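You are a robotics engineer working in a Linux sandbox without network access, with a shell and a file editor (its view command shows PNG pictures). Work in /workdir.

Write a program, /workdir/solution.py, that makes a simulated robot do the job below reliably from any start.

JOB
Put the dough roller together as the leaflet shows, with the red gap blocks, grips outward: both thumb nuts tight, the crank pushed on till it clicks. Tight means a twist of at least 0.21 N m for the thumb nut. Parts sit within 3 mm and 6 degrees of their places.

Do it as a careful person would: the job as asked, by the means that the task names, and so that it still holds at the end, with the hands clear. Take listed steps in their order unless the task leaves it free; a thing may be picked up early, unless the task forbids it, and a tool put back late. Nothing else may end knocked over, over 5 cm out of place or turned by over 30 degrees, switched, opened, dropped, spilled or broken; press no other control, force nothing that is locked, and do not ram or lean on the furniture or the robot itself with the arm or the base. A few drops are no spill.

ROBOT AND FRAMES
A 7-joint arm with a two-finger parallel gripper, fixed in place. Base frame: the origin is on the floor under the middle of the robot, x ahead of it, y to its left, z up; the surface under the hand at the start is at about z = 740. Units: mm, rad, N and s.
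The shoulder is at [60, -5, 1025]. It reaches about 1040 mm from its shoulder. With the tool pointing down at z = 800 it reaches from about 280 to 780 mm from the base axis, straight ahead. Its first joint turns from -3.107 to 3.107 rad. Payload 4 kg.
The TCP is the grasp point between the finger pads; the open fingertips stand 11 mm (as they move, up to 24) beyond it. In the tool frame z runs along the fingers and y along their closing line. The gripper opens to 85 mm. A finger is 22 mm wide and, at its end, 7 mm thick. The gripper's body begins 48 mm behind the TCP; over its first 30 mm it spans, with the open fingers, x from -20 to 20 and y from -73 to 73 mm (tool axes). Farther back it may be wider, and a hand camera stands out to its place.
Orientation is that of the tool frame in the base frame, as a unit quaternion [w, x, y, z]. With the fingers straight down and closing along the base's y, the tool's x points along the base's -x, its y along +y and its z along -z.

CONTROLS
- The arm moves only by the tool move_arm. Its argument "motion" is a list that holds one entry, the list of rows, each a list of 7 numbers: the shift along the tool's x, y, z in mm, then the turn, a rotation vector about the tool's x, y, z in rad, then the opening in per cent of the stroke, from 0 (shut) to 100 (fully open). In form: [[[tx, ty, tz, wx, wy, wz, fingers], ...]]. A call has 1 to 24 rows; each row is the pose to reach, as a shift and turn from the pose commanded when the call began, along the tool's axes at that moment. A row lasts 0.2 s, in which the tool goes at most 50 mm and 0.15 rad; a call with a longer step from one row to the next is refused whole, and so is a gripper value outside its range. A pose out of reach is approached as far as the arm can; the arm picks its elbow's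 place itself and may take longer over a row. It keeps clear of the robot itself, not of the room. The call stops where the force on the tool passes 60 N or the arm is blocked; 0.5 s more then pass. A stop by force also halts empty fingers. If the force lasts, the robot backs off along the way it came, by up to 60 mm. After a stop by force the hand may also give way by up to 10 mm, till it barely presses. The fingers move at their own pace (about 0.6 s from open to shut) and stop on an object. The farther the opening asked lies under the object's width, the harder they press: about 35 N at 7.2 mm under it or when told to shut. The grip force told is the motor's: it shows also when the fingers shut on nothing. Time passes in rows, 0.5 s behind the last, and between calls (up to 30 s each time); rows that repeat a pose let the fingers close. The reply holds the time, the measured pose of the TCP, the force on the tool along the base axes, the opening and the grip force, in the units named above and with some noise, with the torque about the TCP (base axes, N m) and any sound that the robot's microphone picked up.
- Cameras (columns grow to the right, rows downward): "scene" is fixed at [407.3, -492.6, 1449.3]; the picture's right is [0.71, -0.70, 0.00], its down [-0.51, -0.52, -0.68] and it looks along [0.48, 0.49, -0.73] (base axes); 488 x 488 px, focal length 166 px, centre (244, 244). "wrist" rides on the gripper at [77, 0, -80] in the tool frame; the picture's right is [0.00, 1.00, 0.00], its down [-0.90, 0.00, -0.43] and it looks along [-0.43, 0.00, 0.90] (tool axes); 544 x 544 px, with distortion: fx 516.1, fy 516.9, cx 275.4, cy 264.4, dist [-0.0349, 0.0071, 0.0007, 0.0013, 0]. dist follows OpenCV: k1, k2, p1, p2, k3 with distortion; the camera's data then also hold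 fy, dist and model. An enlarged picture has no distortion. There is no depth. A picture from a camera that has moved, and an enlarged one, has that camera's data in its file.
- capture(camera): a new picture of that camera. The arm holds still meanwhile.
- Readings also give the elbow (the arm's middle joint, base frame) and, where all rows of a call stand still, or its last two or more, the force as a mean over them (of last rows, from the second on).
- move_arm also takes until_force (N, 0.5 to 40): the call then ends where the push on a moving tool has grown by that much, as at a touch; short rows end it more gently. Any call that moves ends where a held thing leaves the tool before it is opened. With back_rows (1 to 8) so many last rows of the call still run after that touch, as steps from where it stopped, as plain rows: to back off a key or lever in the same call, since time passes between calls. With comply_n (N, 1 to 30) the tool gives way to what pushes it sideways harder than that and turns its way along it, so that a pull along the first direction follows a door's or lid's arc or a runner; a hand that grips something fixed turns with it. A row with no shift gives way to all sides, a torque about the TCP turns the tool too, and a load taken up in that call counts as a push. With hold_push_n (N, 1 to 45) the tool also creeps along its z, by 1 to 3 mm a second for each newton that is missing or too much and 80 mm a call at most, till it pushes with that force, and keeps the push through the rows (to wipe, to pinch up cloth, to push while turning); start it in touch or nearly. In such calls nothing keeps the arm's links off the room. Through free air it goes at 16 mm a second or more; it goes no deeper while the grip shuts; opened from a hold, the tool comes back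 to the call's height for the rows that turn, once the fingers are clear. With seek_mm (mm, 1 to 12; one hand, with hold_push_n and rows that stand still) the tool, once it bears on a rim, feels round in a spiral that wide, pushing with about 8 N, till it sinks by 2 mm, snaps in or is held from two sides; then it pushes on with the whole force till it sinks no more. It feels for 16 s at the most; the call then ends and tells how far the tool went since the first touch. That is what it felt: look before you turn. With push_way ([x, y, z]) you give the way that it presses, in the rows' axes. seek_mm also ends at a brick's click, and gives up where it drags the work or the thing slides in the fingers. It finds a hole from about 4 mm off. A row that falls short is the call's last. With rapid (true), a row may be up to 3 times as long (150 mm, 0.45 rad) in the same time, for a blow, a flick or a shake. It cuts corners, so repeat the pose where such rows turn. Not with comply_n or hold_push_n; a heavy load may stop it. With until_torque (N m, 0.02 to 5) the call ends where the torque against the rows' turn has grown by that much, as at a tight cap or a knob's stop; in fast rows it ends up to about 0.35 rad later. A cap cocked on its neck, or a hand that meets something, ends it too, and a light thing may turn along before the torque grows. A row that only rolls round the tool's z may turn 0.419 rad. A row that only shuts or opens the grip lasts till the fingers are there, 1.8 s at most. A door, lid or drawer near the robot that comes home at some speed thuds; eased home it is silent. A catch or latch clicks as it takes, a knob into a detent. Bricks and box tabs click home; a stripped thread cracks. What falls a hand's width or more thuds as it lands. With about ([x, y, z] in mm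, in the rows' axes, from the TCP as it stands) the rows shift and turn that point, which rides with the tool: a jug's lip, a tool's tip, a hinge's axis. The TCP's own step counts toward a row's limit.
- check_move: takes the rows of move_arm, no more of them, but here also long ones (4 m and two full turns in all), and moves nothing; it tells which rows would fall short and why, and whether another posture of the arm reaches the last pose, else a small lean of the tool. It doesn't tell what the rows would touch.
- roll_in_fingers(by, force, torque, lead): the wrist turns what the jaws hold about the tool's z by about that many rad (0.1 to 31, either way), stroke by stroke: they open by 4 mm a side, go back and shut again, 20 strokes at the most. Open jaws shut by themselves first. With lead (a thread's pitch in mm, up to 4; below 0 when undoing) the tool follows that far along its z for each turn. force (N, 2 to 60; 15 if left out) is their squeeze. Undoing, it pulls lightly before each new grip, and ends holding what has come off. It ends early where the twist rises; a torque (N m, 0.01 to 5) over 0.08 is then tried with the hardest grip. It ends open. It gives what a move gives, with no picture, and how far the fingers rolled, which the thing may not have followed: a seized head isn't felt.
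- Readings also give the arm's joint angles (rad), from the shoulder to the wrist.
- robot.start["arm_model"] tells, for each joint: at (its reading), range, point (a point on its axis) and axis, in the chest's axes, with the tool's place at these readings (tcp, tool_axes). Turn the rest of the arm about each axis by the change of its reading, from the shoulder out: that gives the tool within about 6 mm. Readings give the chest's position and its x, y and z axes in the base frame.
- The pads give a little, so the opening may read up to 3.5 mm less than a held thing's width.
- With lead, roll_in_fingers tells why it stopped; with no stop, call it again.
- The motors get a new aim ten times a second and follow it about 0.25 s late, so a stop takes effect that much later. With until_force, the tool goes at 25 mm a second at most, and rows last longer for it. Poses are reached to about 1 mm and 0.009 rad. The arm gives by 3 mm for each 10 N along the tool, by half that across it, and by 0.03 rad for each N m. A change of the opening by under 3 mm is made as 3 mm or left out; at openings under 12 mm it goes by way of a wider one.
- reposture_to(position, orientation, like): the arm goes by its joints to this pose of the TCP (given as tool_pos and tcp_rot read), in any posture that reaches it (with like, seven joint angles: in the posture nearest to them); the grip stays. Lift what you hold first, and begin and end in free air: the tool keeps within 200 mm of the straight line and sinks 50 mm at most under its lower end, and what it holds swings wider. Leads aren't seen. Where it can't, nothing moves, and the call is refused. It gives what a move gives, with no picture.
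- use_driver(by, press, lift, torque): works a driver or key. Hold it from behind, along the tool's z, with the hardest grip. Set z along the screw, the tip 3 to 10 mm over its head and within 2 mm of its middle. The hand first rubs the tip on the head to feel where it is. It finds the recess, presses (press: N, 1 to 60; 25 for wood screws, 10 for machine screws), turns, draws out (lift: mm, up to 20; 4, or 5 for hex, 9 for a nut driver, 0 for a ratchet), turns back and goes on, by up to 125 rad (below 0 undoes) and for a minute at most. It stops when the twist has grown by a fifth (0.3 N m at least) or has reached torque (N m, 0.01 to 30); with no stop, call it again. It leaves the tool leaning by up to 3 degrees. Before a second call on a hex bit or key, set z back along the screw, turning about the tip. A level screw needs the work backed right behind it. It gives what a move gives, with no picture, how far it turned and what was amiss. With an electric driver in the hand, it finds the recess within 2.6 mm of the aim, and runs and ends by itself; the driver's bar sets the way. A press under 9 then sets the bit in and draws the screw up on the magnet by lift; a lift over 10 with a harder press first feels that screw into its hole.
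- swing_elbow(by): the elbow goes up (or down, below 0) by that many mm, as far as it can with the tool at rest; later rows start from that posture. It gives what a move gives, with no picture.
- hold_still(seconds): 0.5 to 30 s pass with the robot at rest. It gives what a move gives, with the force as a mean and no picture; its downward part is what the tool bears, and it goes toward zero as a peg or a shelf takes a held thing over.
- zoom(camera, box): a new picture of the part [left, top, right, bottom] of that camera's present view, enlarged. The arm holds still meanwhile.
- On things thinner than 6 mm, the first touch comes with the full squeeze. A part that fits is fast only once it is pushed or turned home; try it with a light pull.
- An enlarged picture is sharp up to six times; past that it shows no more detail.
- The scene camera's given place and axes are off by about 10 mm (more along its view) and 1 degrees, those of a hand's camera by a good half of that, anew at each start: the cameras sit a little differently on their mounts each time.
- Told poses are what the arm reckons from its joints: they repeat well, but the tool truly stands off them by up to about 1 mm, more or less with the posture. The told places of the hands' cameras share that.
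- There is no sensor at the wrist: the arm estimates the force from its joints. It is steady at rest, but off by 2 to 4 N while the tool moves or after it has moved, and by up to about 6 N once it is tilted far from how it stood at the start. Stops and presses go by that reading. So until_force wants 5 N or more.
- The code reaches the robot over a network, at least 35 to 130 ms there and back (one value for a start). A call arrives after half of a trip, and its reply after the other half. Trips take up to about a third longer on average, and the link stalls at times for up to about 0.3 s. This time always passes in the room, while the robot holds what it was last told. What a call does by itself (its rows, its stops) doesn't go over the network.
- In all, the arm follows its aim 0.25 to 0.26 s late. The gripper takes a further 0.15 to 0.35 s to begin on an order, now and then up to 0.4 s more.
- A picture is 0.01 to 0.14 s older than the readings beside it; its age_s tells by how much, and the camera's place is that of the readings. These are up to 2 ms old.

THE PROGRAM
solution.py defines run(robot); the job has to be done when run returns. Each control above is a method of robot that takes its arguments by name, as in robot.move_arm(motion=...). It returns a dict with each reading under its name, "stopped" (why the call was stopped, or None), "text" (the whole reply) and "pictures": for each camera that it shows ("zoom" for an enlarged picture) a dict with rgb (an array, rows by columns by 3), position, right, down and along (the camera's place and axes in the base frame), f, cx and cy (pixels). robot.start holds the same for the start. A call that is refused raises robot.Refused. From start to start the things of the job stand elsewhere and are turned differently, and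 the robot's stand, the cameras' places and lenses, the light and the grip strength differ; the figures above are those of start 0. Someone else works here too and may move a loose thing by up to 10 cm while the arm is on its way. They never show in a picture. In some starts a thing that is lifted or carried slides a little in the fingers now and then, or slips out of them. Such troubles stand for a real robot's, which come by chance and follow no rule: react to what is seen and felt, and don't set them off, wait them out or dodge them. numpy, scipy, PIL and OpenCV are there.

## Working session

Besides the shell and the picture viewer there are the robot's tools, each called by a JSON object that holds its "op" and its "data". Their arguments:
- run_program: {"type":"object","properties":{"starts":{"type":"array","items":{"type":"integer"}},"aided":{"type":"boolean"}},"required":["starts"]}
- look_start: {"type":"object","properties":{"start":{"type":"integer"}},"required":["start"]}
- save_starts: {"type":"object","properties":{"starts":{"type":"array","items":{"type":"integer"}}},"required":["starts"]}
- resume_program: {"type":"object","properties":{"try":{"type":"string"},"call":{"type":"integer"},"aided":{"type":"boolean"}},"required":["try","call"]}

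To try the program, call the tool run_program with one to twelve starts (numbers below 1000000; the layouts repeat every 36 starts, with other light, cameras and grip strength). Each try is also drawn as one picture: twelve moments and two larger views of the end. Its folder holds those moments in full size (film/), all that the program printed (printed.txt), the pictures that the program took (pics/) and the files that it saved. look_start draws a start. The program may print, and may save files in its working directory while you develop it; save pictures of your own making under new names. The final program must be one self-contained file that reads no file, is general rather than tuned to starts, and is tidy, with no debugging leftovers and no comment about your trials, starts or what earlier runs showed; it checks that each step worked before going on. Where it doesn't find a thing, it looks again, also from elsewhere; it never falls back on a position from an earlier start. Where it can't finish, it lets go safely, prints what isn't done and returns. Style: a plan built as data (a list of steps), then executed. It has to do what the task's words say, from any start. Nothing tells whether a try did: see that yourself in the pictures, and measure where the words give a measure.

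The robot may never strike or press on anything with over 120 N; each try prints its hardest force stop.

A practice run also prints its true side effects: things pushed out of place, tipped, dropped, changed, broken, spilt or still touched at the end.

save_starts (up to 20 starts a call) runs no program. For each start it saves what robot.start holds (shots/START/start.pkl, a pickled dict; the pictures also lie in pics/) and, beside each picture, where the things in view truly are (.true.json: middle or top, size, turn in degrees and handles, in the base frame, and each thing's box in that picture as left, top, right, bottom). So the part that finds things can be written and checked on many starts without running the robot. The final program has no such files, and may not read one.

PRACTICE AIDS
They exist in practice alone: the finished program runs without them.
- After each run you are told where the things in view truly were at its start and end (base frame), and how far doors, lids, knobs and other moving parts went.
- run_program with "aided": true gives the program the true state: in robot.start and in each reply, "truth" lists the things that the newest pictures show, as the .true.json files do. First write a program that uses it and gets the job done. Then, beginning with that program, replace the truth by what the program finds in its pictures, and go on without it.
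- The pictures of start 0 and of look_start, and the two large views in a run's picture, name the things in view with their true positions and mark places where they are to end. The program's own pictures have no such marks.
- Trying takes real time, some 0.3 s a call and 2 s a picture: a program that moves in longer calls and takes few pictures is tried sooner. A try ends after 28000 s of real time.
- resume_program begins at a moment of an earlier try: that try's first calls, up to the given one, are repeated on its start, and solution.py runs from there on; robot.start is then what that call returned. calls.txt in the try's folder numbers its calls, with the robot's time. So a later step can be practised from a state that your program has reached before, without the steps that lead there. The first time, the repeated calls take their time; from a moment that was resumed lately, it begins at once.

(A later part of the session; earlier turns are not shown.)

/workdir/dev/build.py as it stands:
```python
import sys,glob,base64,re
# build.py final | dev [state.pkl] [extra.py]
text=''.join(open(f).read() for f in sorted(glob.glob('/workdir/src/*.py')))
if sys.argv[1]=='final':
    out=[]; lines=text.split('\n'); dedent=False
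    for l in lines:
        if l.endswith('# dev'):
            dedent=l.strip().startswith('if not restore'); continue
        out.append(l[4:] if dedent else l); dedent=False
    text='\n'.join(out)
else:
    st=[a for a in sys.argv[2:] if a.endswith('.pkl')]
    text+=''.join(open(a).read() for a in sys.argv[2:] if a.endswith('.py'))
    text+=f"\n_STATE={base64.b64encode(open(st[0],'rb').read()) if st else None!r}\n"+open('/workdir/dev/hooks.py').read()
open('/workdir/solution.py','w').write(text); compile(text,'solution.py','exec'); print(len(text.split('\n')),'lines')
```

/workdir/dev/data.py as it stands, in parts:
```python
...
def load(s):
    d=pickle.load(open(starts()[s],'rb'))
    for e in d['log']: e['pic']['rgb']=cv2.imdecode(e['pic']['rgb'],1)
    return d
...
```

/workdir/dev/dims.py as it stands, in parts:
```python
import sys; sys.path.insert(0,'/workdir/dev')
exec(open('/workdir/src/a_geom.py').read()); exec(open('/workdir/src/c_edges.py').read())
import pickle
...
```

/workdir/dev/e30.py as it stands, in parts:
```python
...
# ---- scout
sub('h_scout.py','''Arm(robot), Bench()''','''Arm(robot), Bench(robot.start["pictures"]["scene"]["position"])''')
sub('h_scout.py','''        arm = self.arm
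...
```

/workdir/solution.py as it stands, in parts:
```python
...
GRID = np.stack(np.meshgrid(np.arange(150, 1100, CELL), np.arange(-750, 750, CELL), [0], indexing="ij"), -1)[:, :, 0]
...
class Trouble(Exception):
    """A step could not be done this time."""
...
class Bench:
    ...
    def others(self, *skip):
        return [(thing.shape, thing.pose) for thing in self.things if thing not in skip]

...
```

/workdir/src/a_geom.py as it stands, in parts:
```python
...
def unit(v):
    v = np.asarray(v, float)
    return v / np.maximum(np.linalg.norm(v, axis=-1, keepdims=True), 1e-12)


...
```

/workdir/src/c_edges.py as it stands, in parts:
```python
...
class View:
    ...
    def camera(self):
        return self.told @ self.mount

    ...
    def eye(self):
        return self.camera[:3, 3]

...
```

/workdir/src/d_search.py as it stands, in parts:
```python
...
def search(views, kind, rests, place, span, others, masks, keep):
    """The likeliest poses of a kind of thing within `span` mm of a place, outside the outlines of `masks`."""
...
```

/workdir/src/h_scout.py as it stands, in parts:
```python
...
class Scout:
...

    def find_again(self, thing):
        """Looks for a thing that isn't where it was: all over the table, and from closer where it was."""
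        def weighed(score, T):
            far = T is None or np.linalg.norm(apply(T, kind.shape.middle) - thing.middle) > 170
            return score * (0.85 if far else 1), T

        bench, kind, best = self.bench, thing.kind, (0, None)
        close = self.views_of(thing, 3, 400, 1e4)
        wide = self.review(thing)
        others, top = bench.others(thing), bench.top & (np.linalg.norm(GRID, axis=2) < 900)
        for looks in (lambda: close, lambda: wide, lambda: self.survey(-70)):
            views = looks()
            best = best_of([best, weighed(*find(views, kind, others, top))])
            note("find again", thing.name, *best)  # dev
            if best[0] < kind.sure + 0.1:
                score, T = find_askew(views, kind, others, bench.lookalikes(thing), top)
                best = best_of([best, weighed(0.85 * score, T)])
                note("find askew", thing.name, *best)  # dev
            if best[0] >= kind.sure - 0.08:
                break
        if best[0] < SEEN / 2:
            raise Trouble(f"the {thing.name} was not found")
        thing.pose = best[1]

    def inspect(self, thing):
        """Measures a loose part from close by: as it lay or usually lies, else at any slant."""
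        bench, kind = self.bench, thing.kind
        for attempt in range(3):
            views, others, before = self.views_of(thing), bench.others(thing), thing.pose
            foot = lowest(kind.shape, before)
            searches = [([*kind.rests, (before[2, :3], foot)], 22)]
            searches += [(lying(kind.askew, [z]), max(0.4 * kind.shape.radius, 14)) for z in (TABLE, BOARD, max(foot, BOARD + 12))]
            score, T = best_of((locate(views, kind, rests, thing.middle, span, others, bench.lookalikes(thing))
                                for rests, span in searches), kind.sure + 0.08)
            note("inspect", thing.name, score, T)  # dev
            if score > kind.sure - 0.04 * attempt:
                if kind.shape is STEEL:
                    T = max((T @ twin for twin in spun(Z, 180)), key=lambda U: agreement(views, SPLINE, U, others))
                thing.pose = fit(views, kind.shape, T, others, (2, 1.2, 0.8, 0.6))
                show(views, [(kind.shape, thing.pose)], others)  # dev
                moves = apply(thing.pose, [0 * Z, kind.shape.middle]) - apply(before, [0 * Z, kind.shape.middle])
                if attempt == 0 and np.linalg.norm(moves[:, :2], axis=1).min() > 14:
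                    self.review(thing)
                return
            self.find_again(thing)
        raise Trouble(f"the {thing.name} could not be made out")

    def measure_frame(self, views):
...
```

```bash
cd /workdir && cat src/i_work.py src/j_plan.py
```

```text
# ---------------------------------------------------------------- handling the parts

NUDGES = [(0, 0), (1.3, 0), (-1.3, 0), (0, 1.4), (0, -1.4), (2.5, 1), (-2.5, -1), (-1, 2.5), (1, -2.5)]
THREAD_PITCH, THREAD_TURN, NUT_TORQUE = 1.25, 36, 0.36


class Carrier(Scout):
    """Picks parts up, keeps track of them in the fingers, and puts them down."""

    def seat_spots(self, step):
        frame = self.bench.frame.pose
        way = frame[:3, :3] @ step.way
        return [Spot(shift(way * early) @ frame @ seat, way, step.mouth - early, early / 2, step.lean, early)
                for seat in step.seats for early in step.early]

    def plan_carry(self, thing, step):
        """A grasp, how to take the part with it, where to bring it, and whether that is its seat."""
        bench, arm = self.bench, self.arm
        self.compose()
        planner = Planner(bench, thing, self.seat_spots(step))
        for _ in range(120):
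            carry = planner.first_carry()
            if not carry:
                break
            grasp, (pick, put) = planner.grasps[carry[0][1]], (planner.holds[pair] for pair in carry)
            lifted, poised = (shift(hold.spot.way * hold.spot.mouth) @ hold.tool for hold in (pick, put))
            there = self.route(pick.back)
            way = None if there is None else sum(there, []) + [pick.tool, lifted]
            if way is None or not arm.reaches(way):
                planner.costs[carry[0]] = np.inf
                continue
            routes = bench.routes(lifted, roll_of(lifted), poised, grasp.width, (thing, inv(grasp.tool)))
            if any(arm.reaches(way + sum(legs, []) + [put.tool]) for legs in itertools.islice(routes, 3)):
                note("plan", thing.name, "site", carry[1][0], "width", grasp.width, "cost", float(grasp.cost), pick.cost, put.cost, "lean", lean_of(pick.tool), lean_of(put.tool), "roll", roll_of(pick.tool), roll_of(put.tool), "early", put.spot.early, "open", pick.opening, put.opening, "tries", _, len(planner.holds), "chain", len(planner.cheapest_chain()) // 2)  # dev
                return grasp, pick, put, carry[1][0] == 1
            planner.costs[carry[1]] = np.inf
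        raise Trouble(f"no way was found to carry the {thing.name}")

    def sight(self, thing):
        """Looks at a part from just before it; gives the motion from where it was thought to be to where it is seen."""
        view, others = self.look(thing.middle, thing.shape.radius + 20), self.bench.others(thing)
        T = fit([view], thing.shape, thing.pose, others, (3, 2, 1.2, 0.8, 0.6), near(thing.pose, 1, 1.5))
        score = merit([view], thing.kind, T, others)
        note("before grasp", score, offset(thing.pose, T))  # dev
        show([view], [(thing.shape, T)], others)  # dev
        if score < 0.25 and view.shows(thing.shape, thing.pose, others):
            raise Trouble(f"the {thing.name} is no longer where it was")
        return T @ inv(thing.pose) if score >= 0.25 else np.eye(4)

    def take_hold(self, thing, grasp, hold):
        arm = self.arm
        thing.pose, self.origin = hold.spot.part, hold.spot
        if not self.travel(hold.back):
            raise Trouble(f"the hand can't get to the {thing.name}")
        change = self.sight(thing)
        thing.pose, tool, back = change @ thing.pose, change @ hold.tool, change @ hold.back
        arm.asked = hold.opening
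        arm.go(back)
        arm.grip(hold.opening)
        if arm.follow([tool], 8, until_force=9) and gap(arm.tool, tool)[0] > 2:
            self.bench.missed.append(tool)
            arm.go(back)
            raise Trouble(f"the hand met something on its way to the {thing.name}")
        arm.grip(0)
        note("gripped", arm.opening, arm.reply["finger_force"], arm.force, offset(np.eye(4), inv(arm.tool) @ tool))  # dev
        along_pads = (inv(arm.tool) @ tool)[:3, 3] * (1, 0, 1)
        self.load, self.width = (thing, shift(along_pads) @ inv(grasp.tool)), grasp.width
        if not self.holding() or arm.opening > grasp.width + 1.5:
            self.bench.missed.append(tool)
            self.let_go(hold)
            raise Trouble(f"the fingers missed the {thing.name}")

    def holding(self):
        return self.load is not None and self.arm.opening > max(self.width - 8, self.width / 2)

    def lift(self, spot):
        arm = self.arm
        if arm.follow([shift(spot.way * spot.mouth) @ arm.aim], 12, until_force=22) or not self.holding():
            raise Trouble(f"the {self.load[0].name} didn't come along")
        self.load[0].fast, self.load[0].turned = False, 0
        note("lifted", arm.opening, arm.force)  # dev

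    def measure_load(self, view):
        """Finds how the part sits in the fingers now, also if it has slid in them."""
        (thing, held), tool = self.load, self.arm.tool
        shape, others = thing.shape, self.bench.others(thing)
        if not self.holding():
            raise Trouble(f"the {thing.name} has slipped out")

        def rated(T):
            colour = colour_overlap(view, thing.kind, T, zone) if shape is RED else 0.8
            slide = np.linalg.norm(apply(T, shape.corners) - apply(tool @ held, shape.corners), axis=1).max()
            return agreement([view], shape, T, others, 0, 1) + (colour - 0.8) / 2 - 0.04 * np.log1p((slide / 2) ** 2), T

        zone = ~view.covered(self.bench.lookalikes(thing))
        kept, *slid = (fit([view], shape, T, others, (3, 2, 1.2, 0.8), near(T, (2.5, 2, 2.5), (3, 130 / shape.radius, 3), tool))
                       for T in [tool @ held, *search_in_hand(view, thing.kind, held)])
        score, T = best_of(map(rated, [kept, *(T for T in slid if clearance(fingers(view.opening + 4), tool, shape, T) > -1)]))
        note("in hand", rated(kept)[0], offset(held, inv(tool) @ kept), "or", score, *(["SLID", offset(held, inv(tool) @ T)] if T is not None and gap(T, kept)[0] + gap(T, kept)[1] > 2 else []))  # dev
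        if score > 0.35:
            self.load, thing.pose = (thing, inv(tool) @ T), T

    def hold_for(self, spots):
        """The best way to bring the part, as it sits in the fingers, to any of the spots, or None."""
        thing, held = self.load
        return best_hold(self.bench, thing, twinned(thing, spots), Grasp(inv(held), self.width, 0))

    def poise(self, hold, step=None):
        """Brings the held part just before its spot, set right by pictures; gives the hold as it stands then."""
        arm, bench, thing = self.arm, self.bench, self.load[0]
        for _ in range(3):
            spot, before = hold.spot, bench.frame.pose
            if not self.travel(shift(spot.way * spot.mouth) @ hold.tool):
                break
            view = self.look()
            self.measure_load(view)
            if step is not None and self.measure_frame([view]):
                change = bench.frame.pose @ inv(before)
                spot = spot._replace(part=change @ spot.part, way=change[:3, :3] @ spot.way)
            show([view], [(thing.shape, thing.pose), (FRAME, bench.frame.pose)], bench.others(bench.frame))  # dev
            tool = spot.part @ inv(self.load[1])
            if max(gap(tool, hold.tool)) < 4:
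                return hold._replace(spot=spot)
            hold = self.hold_for([spot] if step is None else self.seat_spots(step))
            note("new hold", None if hold is None else hold.cost)  # dev
            if hold is None:
                break
        raise Trouble(f"the {thing.name} can't be brought to its place")

    def short_of(self, spot):
        """How far (mm) the held part still is from the spot, along its way."""
        return ((self.arm.tool @ self.load[1])[:3, 3] - spot.part[:3, 3]) @ spot.way

    def feed_in(self, spot, force, beyond):
        """Moves the held part along its way till it bears on something; gives how far it is from the spot."""
        self.arm.follow([shift(-spot.way * beyond) @ spot.part @ inv(self.load[1])], 5, until_force=force)
        note("fed in", self.short_of(spot), self.arm.force, self.arm.reply["stopped"])  # dev
        if not self.holding():
            raise Trouble(f"the {self.load[0].name} has slipped out")
        return self.short_of(spot)

    def let_go(self, hold):
        arm, (thing, held) = self.arm, self.load
        thing.pose, self.load = arm.tool @ held, None
        arm.grip(hold.opening)
        arm.follow(map(within_reach, between(arm.aim, shift(hold.back[:3, 3] - hold.tool[:3, 3]) @ arm.aim, 15, 5)), 15)
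        self.open_wide()

    def open_wide(self):
        if self.arm.asked < STROKE and self.bench.hand_room(self.arm.tool, STROKE) > 4:
            self.arm.grip(STROKE)

    def put_down(self, hold):
        hold = self.poise(hold)
        self.feed_in(hold.spot, 7, 12)
        self.let_go(hold)

    def free_hand(self):
        """After trouble: puts a held part down in a free place, and opens the fingers clear of things."""
        arm, bench = self.arm, self.bench
        if self.holding():
            thing = self.load[0]
            try:
                hold = self.hold_for(parking_spots(bench, thing)) or self.hold_for([self.origin])
                if hold is not None:
                    self.put_down(hold)
            except Trouble:
                pass
        if self.holding():
            arm.follow([shift(0, 0, TABLE - lowest(thing.shape, arm.tool @ self.load[1])) @ arm.aim], 8, until_force=7)
            self.let_go(Hold(0, None, arm.aim, arm.opening + 10, arm.aim @ shift(0, 0, -50)))
        elif self.load is not None:
            thing, held = self.load
            thing.pose, self.load = arm.tool @ held, None
            thing.pose = shift(0, 0, TABLE + 10 - lowest(thing.shape, thing.pose)) @ thing.pose
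            arm.grip(self.width + 8)
            arm.follow([within_reach(shift(0, 0, 40) @ arm.aim)], 15, until_force=15)
        self.open_wide()


class Fitter(Carrier):
    """Builds the parts in. Each of the skills `lower`, `screw_on` and `push_on` begins with the part before its seat."""

    def enter(self, hold, step, force):
        """Feeds the held part in till its guides have it, feeling round if it bears on a rim; gives the spot so found."""
        arm, frame = self.arm, self.bench.frame.pose[:3, :3]
        across = frame @ (np.c_[X, Y] if step.way[2] else np.c_[Z, Y])
        for nudge in NUDGES:
            spot = hold.spot._replace(part=shift(across @ nudge) @ hold.spot.part)
            if self.short_of(spot) + spot.early > step.guided:
                arm.go(shift(spot.way * spot.mouth) @ spot.part @ inv(self.load[1]), mm=10)
            short = self.feed_in(spot, force, 0 if spot.early else 2.5)
            if short + spot.early < step.guided:
                return spot
            arm.go(shift(spot.way * (spot.mouth - short)) @ arm.aim, mm=10)
            self.measure_load(self.look())
        raise Trouble(f"the {self.load[0].name} doesn't go in")

    def is_caught(self):
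        """Whether guides keep the held part from following the hand to and fro along the frame."""
        arm, along, moves = self.arm, self.bench.frame.pose[:3, 0], []
        aim, start = arm.aim, arm.tool
        for mm in (5, -5, 0):
            arm.follow([shift(mm * along) @ aim] * 2, 2)
            moves.append(abs(offset(start, arm.tool)[:3] @ along))
        note("caught?", np.array(moves))  # dev
        return max(moves) < 3.2

    def lower(self, hold, step):
        spot = self.enter(hold, step, 9)
        if self.short_of(spot) > 3:
            self.feed_in(spot, 12, 0)
        if step.feel and not self.is_caught():
            self.arm.go(shift(spot.way * spot.mouth) @ self.arm.aim, mm=10)
            raise Trouble(f"the {step.part} has missed its guides")
        self.let_go(hold)

    def straighten(self):
        """Sets the hand as upright over the nut on its stud as the arm reaches: a leaning one makes the nut bind."""
        arm, (nut, held) = self.arm, self.load
        lay, pivot = arm.aim @ held, shift(apply(arm.aim @ held, (0, 0, 10)))
        upright = pivot @ swing(arm.aim[:3, 2], -Z) @ inv(pivot) @ arm.aim
        tools = [tool for tool in between(arm.aim, upright, 5, 0.3) if reachable(tool, 3)]
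        if tools and gap(arm.aim, tools[-1])[1] > 1.2:
            arm.grip(self.width + 8)
            arm.go(tools[-1])
            self.load = nut, inv(arm.aim) @ lay

    def screw_on(self, hold, step):
        arm, nut = self.arm, self.load[0]
        self.enter(hold, step, 7)
        self.straighten()
        for _ in range(6):
            reply = arm.take(self.robot.roll_in_fingers(by=31, force=20, torque=NUT_TORQUE, lead=THREAD_PITCH))
            note("rolled", self.short_of(hold.spot), lean_of(arm.tool), reply["text"])  # dev
            nut.turned += reply["fingers rolled"]
            nut.fast = "torque asked" in (reply["stopped"] or "") and nut.turned > THREAD_TURN
            if nut.fast or nut.turned > THREAD_TURN + 12:
                break
        self.let_go(hold)

    def push_on(self, hold, step):
        arm, crank = self.arm, self.load[0]
        arm.heard.clear()
        spot = self.enter(hold, step, 10)
        for force, beyond in ((20, 3), (30, 6), (30, 9)):
            if not arm.heard:
                self.feed_in(spot, force, beyond)
        note("pushed", arm.heard)  # dev
        crank.fast = any("snap" in sound or "click" in sound for sound in arm.heard)
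        arm.follow([shift(spot.way * max(self.short_of(spot), 0)) @ spot.part @ inv(self.load[1])], 3)
        self.let_go(hold)

    def misfit(self, thing, step):
        """How far (mm) the part is from its seat: along the way in, and else (with 2 degrees of lean for a mm)."""
        T = inv(self.bench.frame.pose) @ thing.pose
        misfits = []
        for seat in step.seats:
            off = T[:3, 3] - seat[:3, 3]
            lean = min(angle(T[:3, :3] @ step.axis, (seat @ twin)[:3, :3] @ step.axis) for twin in HANDLING[thing.name].twins)
            misfits.append((max(np.linalg.norm(np.cross(off, step.way)), lean / 2), off @ step.way))
        across, along = min(misfits)
        return along, across

    def in_place(self, thing, step):
        along, across = self.misfit(thing, step)
        return abs(along) < 2.6 and across < (4.5 if thing.fast else 2.8)

    def look_at_seat(self, thing, step):
        """Measures the part if it sits in its seat or on the way into it, twice if in doubt; tells whether it does."""
        bench, views = self.bench, []
        for _ in range(2):
            views += self.views_of(thing, 2, 300, 140, [view.eye for view in views])
            if not self.measure_frame(views):
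                self.follow_frame()
            frame, others = bench.frame.pose, bench.others(thing)
            guesses = [frame @ shift(step.way * out) @ seat for seat in step.seats for out in range(0, step.mouth, 6)]
            poses = [fit(views, thing.shape, T, others, (4, 2, 1.2, 0.8), near(T, 5, 8)) for T in guesses]
            score, T = best_of((merit(views, thing.kind, T, others), T) for T in poses)
            if score > 0.33:
                thing.pose = T
            note("at seat?", thing.name, score, *map(float, self.misfit(thing, step)))  # dev
            show(views, [(thing.shape, thing.pose), (FRAME, frame)], bench.others(bench.frame))  # dev
            if score < 0.2 or score > 0.33 and self.in_place(thing, step):
                break
        return score > 0.33

    def advance(self, thing, step):
        """Takes the part to its seat and fits it, or to a place from where it can be taken better."""
        along, across = self.misfit(thing, step)
        if along < step.guided and across < 4.5 and step.finish is not Fitter.lower:
            spot = Spot(thing.pose, self.bench.frame.pose[:3, :3] @ step.way, 0, 0, step.lean)
            grasp, hold = best_grasp(self.bench, thing, spot)
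            self.take_hold(thing, grasp, hold)
            seat = spot._replace(part=shift(-spot.way * along) @ thing.pose, mouth=step.mouth)
            return step.finish(self, hold._replace(spot=seat), step)
        grasp, pick, put, to_seat = self.plan_carry(thing, step)
        self.take_hold(thing, grasp, pick)
        self.lift(pick.spot)
        if to_seat:
            step.finish(self, self.poise(put, step), step)
        else:
            self.bench.missed.append(put.tool)
            self.put_down(put)

    def build_in(self, step):
        """Does one step of the plan, and sees that the part sits."""
        bench = self.bench
        loose = [thing for thing in bench.named(step.part) if thing.seat is None]
        if not loose:
            loose = [Thing(KINDS[step.part], shift(0, 0, 200) @ bench.frame.pose)]
            self.find_again(loose[0])
            bench.things += loose
        thing = min(loose, key=lambda thing: np.linalg.norm(thing.middle - bench.frame.middle))
        complaint = f"the {step.part} doesn't sit"
        self.arm.bumps.clear()
        bench.missed.clear()
        for _ in range(9):
            try:
                along, across = self.misfit(thing, step)
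                if not (across < 25 and along < step.mouth + 25 and self.look_at_seat(thing, step)):
                    self.inspect(thing)
                if self.in_place(thing, step) and (thing.fast or step.finish is Fitter.lower):
                    thing.seat = inv(bench.frame.pose) @ thing.pose
                    return
                self.advance(thing, step)
            except Trouble as trouble:
                note("TROUBLE", trouble, self.arm.tool)  # dev
                complaint = str(trouble)
                self.free_hand()
        raise Trouble(complaint)

    def nudge_crank(self, crank, degrees):
        """Pushes the crank's handle round with the shut fingertips: by that much, or as far as they get."""
        arm = self.arm
        arm.grip(0)
        for stroke in (np.clip(degrees, -most, most) for most in (100, 45, 20)):
            for path in itertools.islice(pushes(self.bench, crank, stroke), 4):
                if self.travel(path[0]) and arm.reaches(path[1:]):
                    change = self.sight(crank)
                    note("nudge", float(stroke), lean_of(path[0]), roll_of(path[0]))  # dev
                    arm.follow([change @ tool for tool in path[1:-1]], 4, 4, until_force=14)
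                    note("nudged", arm.force, arm.reply["stopped"])  # dev
                    arm.follow([arm.aim @ inv(path[-2]) @ path[-1]], 15, until_force=14)
                    crank.pose = crank.pose @ turn(X, stroke)
                    return self.open_wide()
        raise Trouble("the hand can't get at the crank")

    def hang_crank(self, step):
        """Brings the crank's handle straight down, as the leaflet shows it."""
        crank, complaint = self.bench.named(step.part)[0], "the crank's handle doesn't come down"
        crank.seat = None
        for _ in range(9):
            _, y, z = (inv(self.bench.frame.pose) @ crank.pose)[:3, 1]
            off = np.degrees(np.arctan2(y, -z))
            note("crank off", float(off))  # dev
            if abs(off) < 3.5:
                return
            try:
                self.nudge_crank(crank, np.sign(off) - off)
            except Trouble as trouble:
                note("TROUBLE", trouble, self.arm.tool)  # dev
                complaint = str(trouble)
                self.free_hand()
            if not (self.look_at_seat(crank, step) and self.in_place(crank, step)):
                raise Trouble("the crank no longer sits")
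        raise Trouble(complaint)


# ---------------------------------------------------------------- the plan

# seats: the part's right poses in the frame's axes; axis: its own axis whose lean tells whether it sits square;
# it goes in against `way` by the skill `finish`, from `mouth` mm out, and its guides have it from `guided` mm on;
# early: how far before the seat it may be let go to slide home; lean: the most that the tool may lean;
# feel: whether the hand feels that the guides have it before it lets go; do: what carries the step out and checks it
Step = namedtuple("Step", "title part seats axis finish mouth guided way early lean feel do",
                  defaults=(Z, (0,), 80, False, Fitter.build_in))
ENDS = ((1, "crank side"), (-1, "other side"))
CRANK_SEATS = [shift(107.7, SLOT_Y, STEEL_Z) @ twin for twin in spun(X, 15)]
PLAN = [
    Step("steel roller into the slots", "steel roller", [shift(0, SLOT_Y, STEEL_Z)], X, Fitter.lower, 74, 30),
    *(Step(f"red gap block into its slot, grip outward, {end}", "red block",
           [shift(side * 81.6, SLOT_Y, BLOCK_Z) @ turn(Z, 90 - 90 * side)], unit([1, 0, 1]), Fitter.lower, 61, 44,
           early=(0, 10, 20, 30, 40), lean=52) for side, end in ENDS),
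    Step("wooden roller into the slots", "wooden roller", [shift(0, SLOT_Y, WOOD_Z)], X, Fitter.lower, 34, 12),
    Step("bridge onto the studs", "bridge", [shift(0, SLOT_Y, CHEEK_TOP)], Z, Fitter.lower, 29, 11),
    *(Step(f"thumb nut tight on its stud, {end}", "thumb nut", [shift(side * CHEEK_X, SLOT_Y - side * STUD_Y, 130)], Z,
           Fitter.screw_on, 21, 11, lean=7) for side, end in ENDS),
    Step("feed table into its sockets", "feed table", [shift(0, SOCKET_Y, 14)], Z, Fitter.lower, 23, 5, feel=True),
    Step("crank pushed on till it clicks", "crank", CRANK_SEATS, X, Fitter.push_on, 23, 11, way=X),
    Step("crank's handle straight down", "crank", CRANK_SEATS, X, None, 1, 0, way=X, do=Fitter.hang_crank),
]


def run(robot):
    worker, left = Fitter(robot), list(PLAN)
    try:
        if not restore(worker, left):  # dev
            worker.take_stock()
        while left:
            keep(worker, left)  # dev
            left[0].do(worker, left[0])
            left.pop(0)
    except (Trouble, robot.Refused) as trouble:
        print(f"Stopped: {trouble}. Not done: {'; '.join(step.title for step in left)}.")
```

```bash
cd /workdir && python dev/build.py final && cat > dev/unused.py <<'EOF'
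import ast,re,sys,collections
src=open('/workdir/solution.py').read(); t=ast.parse(src)
defs=[]
for n in ast.walk(t):
    if isinstance(n,(ast.FunctionDef,ast.ClassDef)): defs.append((n.name,n.lineno))
for n in t.body:
    if isinstance(n,ast.Assign):
        for tg in n.targets:
            for m in ast.walk(tg):
                if isinstance(m,ast.Name): defs.append((m.id,n.lineno))
    if isinstance(n,(ast.Import,ast.ImportFrom)):
        for a in n.names: defs.append((a.asname or a.name,n.lineno))
uses=collections.Counter()
for n in ast.walk(t):
    if isinstance(n,ast.Name) and isinstance(n.ctx,ast.Load): uses[n.id]+=1
    if isinstance(n,ast.Attribute) and isinstance(n.ctx,ast.Load): uses[n.attr]+=1
for d,l in defs:
    if not uses[d] and not d.startswith('__'): print('unused',d,l)
for n in ast.walk(t):
    if isinstance(n,ast.Attribute) and isinstance(n.ctx,ast.Store) and not uses[n.attr]: print('attr never read',n.attr,n.lineno)
for f in ast.walk(t):
    if isinstance(f,ast.FunctionDef):
        st={m.id for m in ast.walk(f) if isinstance(m,ast.Name) and isinstance(m.ctx,ast.Store)}|{a.arg for a in f.args.args}
        ld={m.id for m in ast.walk(f) if isinstance(m,ast.Name) and isinstance(m.ctx,ast.Load)}
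        for s in st-ld-{'_','self'}: print('local unused',f.name,s,f.lineno)
print('longest line',max(map(len,src.split('\n'))), sum(len(l)>130 for l in src.split('\n')))
EOF
python dev/unused.py; grep -n "ray(\|on_level" solution.py; head -20 solution.py
```

```text
2070 lines
unused run 2061
unused on_level 406
local unused poise arm 1787
longest line 132 3
15:    v = np.asarray(v, float)
42:    return np.asarray(points, float) @ T[:3, :3].T + T[:3, 3]
85:AXES = {"x": np.array([Y, Z, X]), "y": np.array([Z, X, Y]), "z": np.eye(3)}
91:    ring = np.array([a * u + b * v for a, b in outline])
103:    points = np.array(points, np.float32)
165:        marks = np.array([(p, t, n1, n2) for s in solids for a, b, n1, n2 in s.edges for p, t in along(a, b)])
173:        self.limbs = np.array([(*p, *t, r) for s in solids for a, b, r in s.rods for p, t in along(a, b)]).reshape(-1, 7)
290:    up, out = np.array([0, 0.5, 0.866]), np.array([0, -0.866, 0.5])
334:    knuckle = np.array([55.3, -63.8]) + np.array([6.8, -23.8]) * opening / STROKE
366:        self.f, self.centre, self.size = picture["f"], np.array([picture["cx"], picture["cy"]]), len(picture["rgb"])
380:        self.rgb = np.asarray(picture["rgb"])
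382:        self.f, self.centre = picture["f"], np.array([picture["cx"], picture["cy"]]) - 0.5
402:    def ray(self, pixels):
403:        flat = (np.asarray(pixels, float) - self.centre) / self.f
406:    def on_level(self, pixels, z):
407:        ray = self.ray(pixels)
605:        self.maps = (np.array(maps) * free).astype(np.float32).ravel()
626:        return np.array([self.maps[index + layer * view.size ** 2] @ weights, self.free[index] @ weights])
631:    T = turn(Z, yaw) @ swing(np.asarray(up, float), Z)
648:    shifts = np.array([(x, y, 0) for x in ticks for y in ticks])
671:    shifts = np.array([(x, 0, z) for x in ticks for z in ticks]) @ view.tool[:3, :3].T
687:    shifts = np.array(list(itertools.product(ticks, ticks, ticks[::2])))
835:    amount = np.array([cv2.GaussianBlur(layer * (top | (shape is LEAFLET)), (0, 0), 0.4 * shape.radius / CELL) for layer in layers])
874:SHOULDER, UPPER_ARM, FOREARM, HAND_LENGTH = np.array([60, 0, 1025]), 421, 314.3, 309.5
924:    way = heading(np.asarray(at) - HAND_LENGTH * unit(pointing) - SHOULDER)
965:    steps = np.array([offset(A, T) for T in path]) * scale
984:        self.opening, self.force = reply["gripper_width"], np.array(reply["wrist_force"])
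1162:        heights = np.array([max(heights[max(k - 1, 0):k + 2]) for k in range(len(poses))])
1206:    at = np.asarray(point, float) + (depth - fingertip(width)) * pointing
1226:    face = np.array(list(itertools.product(*(np.arange(0.5, s) - s / 2 for s in np.where(closing, 1, size)))))
1383:                options.append((strain(Spot(lay), np.array(path)).max() + x / 8 + 6 * push[1], path, ahead))
1449:        tools = np.array([g.tool for g in self.grasps])
1450:        hands = np.array([apply(g.tool, np.vstack([fingers(g.width).corners, WRIST.corners])) for g in self.grasps])
1456:        self.costs = np.array([np.min([guess(spot) for spot in spots], 0) for spots in self.sites])
import itertools
from collections import namedtuple
from functools import cached_property, lru_cache

import cv2
import numpy as np
from scipy.spatial.transform import Rotation

X, Y, Z = np.eye(3)


# ---------------------------------------------------------------- poses (4 x 4, mm)

def unit(v):
    v = np.asarray(v, float)
    return v / np.maximum(np.linalg.norm(v, axis=-1, keepdims=True), 1e-12)


def pose(rot=np.eye(3), at=(0, 0, 0)):
    T = np.eye(4)
```

```bash
cd /workdir && grep -h "inspect\|find again\|find askew\|TROUBLE" runs/034_start158/log.txt | cut -c1-130 | head -40; echo; grep -h "inspect\|find again\|find askew\|TROUBLE" runs/023_start92/log.txt | cut -c1-130 | tail -22; echo; python - <<'EOF'
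import glob,re
rows=[]
for f in sorted(glob.glob('/workdir/runs/0[23]*/log.txt')):
    L=[l for l in open(f) if ' inspect ' in l or 'find again' in l or 'find askew' in l]
    for a,b in zip(L,L[1:]):
        if 'find a' in a and ' inspect ' in b:
            m=re.search(r'inspect ([a-z ]+) ([\d.]+)',b); rows.append((float(m[2]),m[1],f.split('/')[-2]))
print([r for r in sorted(rows) if not r[2].startswith('034')])
EOF
```

```text
   9   890s c21 inspect feed table 0.23 <444.4 -350.5 737.0 yaw90 tilt28>
  48   942s c40 find again feed table 0.50 <371.7 -692.0 741.5 yaw175 tilt45>
  48   942s c85 find askew feed table 0.50 <371.7 -692.0 741.5 yaw175 tilt45>
  56   981s c99 inspect feed table 0.52 <399.2 -704.6 759.5 yaw89 tilt22>
  63   999s c100 TROUBLE the feed table is no longer where it was <395.3 -597.4 875.8 yaw-1 tilt159>
  72  1011s c113 inspect feed table 0.43 <383.7 -704.6 751.1 yaw-180 tilt26>
 112  1062s c124 find again feed table 0 None
 112  1062s c200 find askew feed table 0.30 <445.4 -667.9 871.6 yaw180 tilt26>
 112  1062s c206 find again feed table 0.49 <167.0 316.0 740.3 yaw98 tilt40>
 112  1062s c292 find askew feed table 0.49 <167.0 316.0 740.3 yaw98 tilt40>
 123  1104s c319 inspect feed table 0.25 <197.3 323.6 762.6 yaw-90 tilt3>
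 166  1166s c353 find again feed table 0.32 <448.2 190.6 751.6 yaw-91 tilt43>
 166  1166s c475 find askew feed table 0.32 <448.2 190.6 751.6 yaw-91 tilt43>
 166  1166s c480 find again feed table 0.53 <174.3 323.5 751.7 yaw90 tilt39>
 166  1166s c568 find askew feed table 0.53 <174.3 323.5 751.7 yaw90 tilt39>
 182  1214s c594 inspect feed table 0.34 <134.8 338.4 758.1 yaw90 tilt84>
 227  1278s c647 find again feed table 0.30 <487.8 560.7 756.2 yaw-23 tilt55>
 227  1278s c689 find askew feed table 0.38 <528.4 493.1 817.5 yaw-168 tilt131>
 227  1278s c694 find again feed table 0.55 <159.7 345.6 740.2 yaw83 tilt45>
 227  1278s c773 find askew feed table 0.55 <159.7 345.6 740.2 yaw83 tilt45>
 227  1278s c773 TROUBLE the feed table could not be made out <552.2 -278.4 1160.5 yaw6 tilt139>
 242  1326s c797 inspect feed table 0.35 <142.6 338.2 759.3 yaw89 tilt24>
 286  1386s c853 find again feed table 0.30 <463.4 560.6 756.2 yaw-24 tilt56>
 286  1386s c899 find askew feed table 0.37 <468.7 550.6 760.2 yaw-28 tilt54>
 286  1386s c905 find again feed table 0.53 <166.0 327.9 740.5 yaw93 tilt39>
 286  1386s c978 find askew feed table 0.53 <166.0 327.9 740.5 yaw93 tilt39>
 300  1431s c1000 inspect feed table 0.31 <141.5 330.0 761.0 yaw89 tilt29>
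 343  1490s c1053 find again feed table 0.30 <476.3 559.9 756.2 yaw-24 tilt55>
 343  1490s c1102 find askew feed table 0.37 <453.0 536.0 774.2 yaw-28 tilt55>
 343  1490s c1106 find again feed table 0.52 <138.8 350.2 741.5 yaw82 tilt63>
 343  1490s c1173 find askew feed table 0.52 <138.8 350.2 741.5 yaw82 tilt63>
 359  1538s c1193 inspect feed table 0.33 <144.5 345.9 756.6 yaw89 tilt16>
 401  1595s c1241 find again feed table 0.36 <414.7 559.1 756.2 yaw-25 tilt56>
 401  1595s c1268 find askew feed table 0.36 <414.7 559.1 756.2 yaw-25 tilt56>
 401  1595s c1286 find again feed table 0.59 <170.7 231.3 751.6 yaw88 tilt40>
 401  1595s c1353 find askew feed table 0.59 <170.7 231.3 751.6 yaw88 tilt40>
 401  1595s c1353 TROUBLE the feed table could not be made out <553.0 -279.2 1161.0 yaw6 tilt139>
 420  1643s c1376 inspect feed table 0.27 <182.1 201.4 743.3 yaw-90 tilt9>
 461  1699s c1401 find again feed table 0.37 <482.3 361.3 759.6 yaw-1 tilt74>
 461  1699s c1420 find askew feed table 0.37 <482.3 361.3 759.6 yaw-1 tilt74>

 366   867s c160 inspect feed table 0.45 <415.6 -635.1 752.6 yaw-180 tilt39>
 372   873s c162 TROUBLE the feed table is no longer where it was <470.1 -539.1 860.3 yaw90 tilt142>
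 375   876s c163 inspect feed table 0.40 <401.2 -589.4 755.9 yaw-90 tilt1>
 413   892s c179 TROUBLE no way was found to carry the feed table <552.8 279.9 1162.6 yaw-6 tilt140>
 419   920s c182 inspect feed table 0.33 <406.4 -629.5 754.3 yaw180 tilt40>
 444   948s c213 find again feed table 0.51 <419.1 -296.0 752.2 yaw-11 tilt52>
 444   948s c285 find askew feed table 0.51 <419.1 -296.0 752.2 yaw-11 tilt52>
 450   987s c287 inspect feed table 0.38 <439.8 -288.3 745.3 yaw-18 tilt65>
 478  1014s c336 find again feed table 0.38 <437.3 -284.3 743.2 yaw-15 tilt65>
 478  1014s c390 find askew feed table 0.52 <582.1 -81.6 844.2 yaw-17 tilt168>
 484  1050s c393 inspect feed table 0.26 <603.6 -67.3 752.1 yaw-7 tilt4>
 512  1082s c407 find again feed table 0.59 <1007.8 -292.9 752.7 yaw-92 tilt55>
 512  1082s c499 find askew feed table 0.59 <1007.8 -292.9 752.7 yaw-92 tilt55>
 512  1082s c499 TROUBLE the feed table could not be made out <552.4 279.5 1163.1 yaw-6 tilt140>
 518  1120s c501 inspect feed table 0.25 <959.3 -280.1 802.3 yaw90 tilt120>
 542  1142s c516 find again feed table 0.62 <883.3 -625.5 751.6 yaw-180 tilt47>
 542  1142s c516 TROUBLE the camera can't get a view of the feed table <551.6 278.4 1163.8 yaw-7 tilt140>
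 542  1142s c516 TROUBLE the camera can't get a view of the feed table <551.6 278.4 1163.8 yaw-7 tilt140>
 542  1142s c516 TROUBLE the camera can't get a view of the feed table <551.6 278.4 1163.8 yaw-7 tilt140>
 542  1142s c516 TROUBLE the camera can't get a view of the feed table <551.6 278.4 1163.8 yaw-7 tilt140>
 542  1142s c516 TROUBLE the camera can't get a view of the feed table <551.6 278.4 1163.8 yaw-7 tilt140>
 542  1142s c516 TROUBLE the camera can't get a view of the feed table <551.6 278.4 1163.8 yaw-7 tilt140>

[(0.09, 'steel roller', '023_start91'), (0.17, 'feed table', '023_start89'), (0.18, 'feed table', '023_start89'), (0.18, 'feed table', '023_start89'), (0.2, 'feed table', '023_start89'), (0.23, 'feed table', '021_start80'), (0.24, 'steel roller', '023_start91'), (0.25, 'feed table', '023_start92'), (0.26, 'feed table', '023_start89'), (0.26, 'feed table', '023_start92'), (0.28, 'steel roller', '023_start91'), (0.29, 'feed table', '023_start89'), (0.32, 'feed table', '023_start89'), (0.34, 'steel roller', '023_start91'), (0.35, 'feed table', '023_start89'), (0.38, 'feed table', '023_start92'), (0.39, 'feed table', '023_start89'), (0.45, 'feed table', '023_start92'), (0.56, 'steel roller', '030_start137'), (0.63, 'red block', '021_start94'), (0.67, 'feed table', '023_start95'), (0.7, 'feed table', '024_start92'), (0.7, 'feed table', '031_start174'), (0.7, 'steel roller', '022_start80'), (0.71, 'red block', '024_start130'), (0.72, 'feed table', '028_start114'), (0.72, 'wooden roller', '023_start92'), (0.73, 'crank', '020_start38'), (0.73, 'feed table', '022_start80'), (0.74, 'feed table', '021_start84'), (0.76, 'red block', '020_start36'), (0.76, 'thumb nut', '030_start110'), (0.76, 'thumb nut', '031_start131'), (0.77, 'crank', '023_start90'), (0.77, 'feed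 table', '030_start110'), (0.77, 'thumb nut', '021_start80'), (0.78, 'red block', '024_start101'), (0.78, 'red block', '028_start114'), (0.78, 'red block', '030_start110'), (0.8, 'feed table', '021_start80'), (0.8, 'red block', '023_start90'), (0.8, 'red block', '024_start99'), (0.8, 'red block', '028_start115'), (0.81, 'feed table', '030_start118'), (0.81, 'red block', '028_start106'), (0.81, 'red block', '028_start115'), (0.82, 'red block', '023_start130'), (0.82, 'red block', '028_start114'), (0.82, 'red block', '030_start131'), (0.82, 'red block', '031_start177'), (0.83, 'red block', '030_start103'), (0.83, 'red block', '030_start117'), (0.83, 'red block', '030_start131'), (0.84, 'red block', '021_start78'), (0.84, 'red block', '023_start96'), (0.86, 'thumb nut', '028_start111'), (0.87, 'red block', '030_start112'), (0.87, 'thumb nut', '030_start112'), (0.88, 'thumb nut', '031_start131')]
```

```bash
cd /workdir && cat dev/ed.py && cp -r src /tmp/src_e49 && cat > dev/e50.py <<'EOF'
import sys; sys.path.insert(0,'/workdir/dev')
def sub(f,a,b):
    p='/workdir/src/'+f; s=open(p).read(); assert s.count(a)==1,(f,a,s.count(a)); open(p,'w').write(s.replace(a,b))
sub('c_edges.py','''    def ray(self, pixels):
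        flat = (np.asarray(pixels, float) - self.centre) / self.f
        return unit(np.concatenate([flat, np.ones_like(flat[..., :1])], -1) @ self.camera[:3, :3].T)

    def on_level(self, pixels, z):
        ray = self.ray(pixels)
        return self.eye + ray * ((z - self.eye[2]) / np.minimum(ray[..., 2:], -0.05))

''','')
sub('i_work.py','''        arm, bench, thing = self.arm, self.bench, self.load[0]
        for _ in range(3):
            spot, before''','''        bench, thing = self.bench, self.load[0]
        for _ in range(3):
            spot, before''')
sub('h_scout.py','''    def find_again(self, thing):
        """Looks for a thing that isn't where it was: all over the table, and from closer where it was."""''',
'''    def find_again(self, thing, ruled_out=()):
        """Looks for a thing that isn't where it was: from close by there, and all over the table."""''')
sub('h_scout.py','''        others, top = bench.others(thing), bench.top & (np.linalg.norm(GRID, axis=2) < 900)
''','''        others = bench.others(thing) + [(kind.shape, T) for T in ruled_out]
        top = bench.top & (np.linalg.norm(GRID, axis=2) < 900)
''')
sub('h_scout.py','''        """Measures a loose part from close by: as it lay or usually lies, else at any slant."""
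        bench, kind = self.bench, thing.kind
        for attempt in range(3):
            views, others''','''        """Measures a loose part from close by: as it lay or usually lies, else at any slant, else at other places."""
        bench, kind, last, ruled_out = self.bench, thing.kind, thing.pose, []
        for attempt in range(4):
            if attempt:
                self.find_again(thing, ruled_out)
            views, others''')
sub('h_scout.py','''            if score > kind.sure - 0.04 * attempt:''','''            if score > kind.sure - 0.04 * min(attempt, 2):''')
sub('h_scout.py','''                return
            self.find_again(thing)
        raise Trouble(f"the {thing.name} could not be made out")''','''                return
            if attempt and score < kind.sure - 0.08:
                ruled_out.append(before)
                thing.pose = last
        raise Trouble(f"the {thing.name} could not be made out")''')
sub('a_geom.py','''import itertools
from collections''','''"""Puts the dough roller together as its leaflet shows; the plan stands at the end of this file.

Each part is a shape made of simple solids, whose edges are fitted to pictures of the hand camera. For each step the
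part is found, a grasp and a clear way are planned, the part is fed into its seat by feel, and new pictures check it."""
import itertools
from collections''')
EOF
python dev/e50.py && python dev/build.py final && python dev/unused.py && awk 'length>125{print FILENAME": "FNR": "length}' solution.py
```

```text
def sub(f,a,b,n=1):
    f='/workdir/src/'+f; s=open(f).read(); assert a in s,(f,a); open(f,'w').write(s.replace(a,b,n))
def cut(f,a,b,new):
    f='/workdir/src/'+f; s=open(f).read(); i=s.index(a); j=s.index(b,i) if b else len(s); open(f,'w').write(s[:i]+new+s[j:])
2071 lines
unused run 2062
longest line 132 3
solution.py: 287: 126
solution.py: 309: 132
solution.py: 831: 132
solution.py: 952: 126
solution.py: 1156: 127
solution.py: 1172: 128
solution.py: 1215: 128
solution.py: 1645: 131
solution.py: 1777: 128
solution.py: 1779: 127
solution.py: 1934: 126
```

```bash
cd /workdir && python dev/build.py dev && df -h /workdir | tail -1
```

```text
2187 lines
/dev/vda        252G  4.5G   77G   6% /
```

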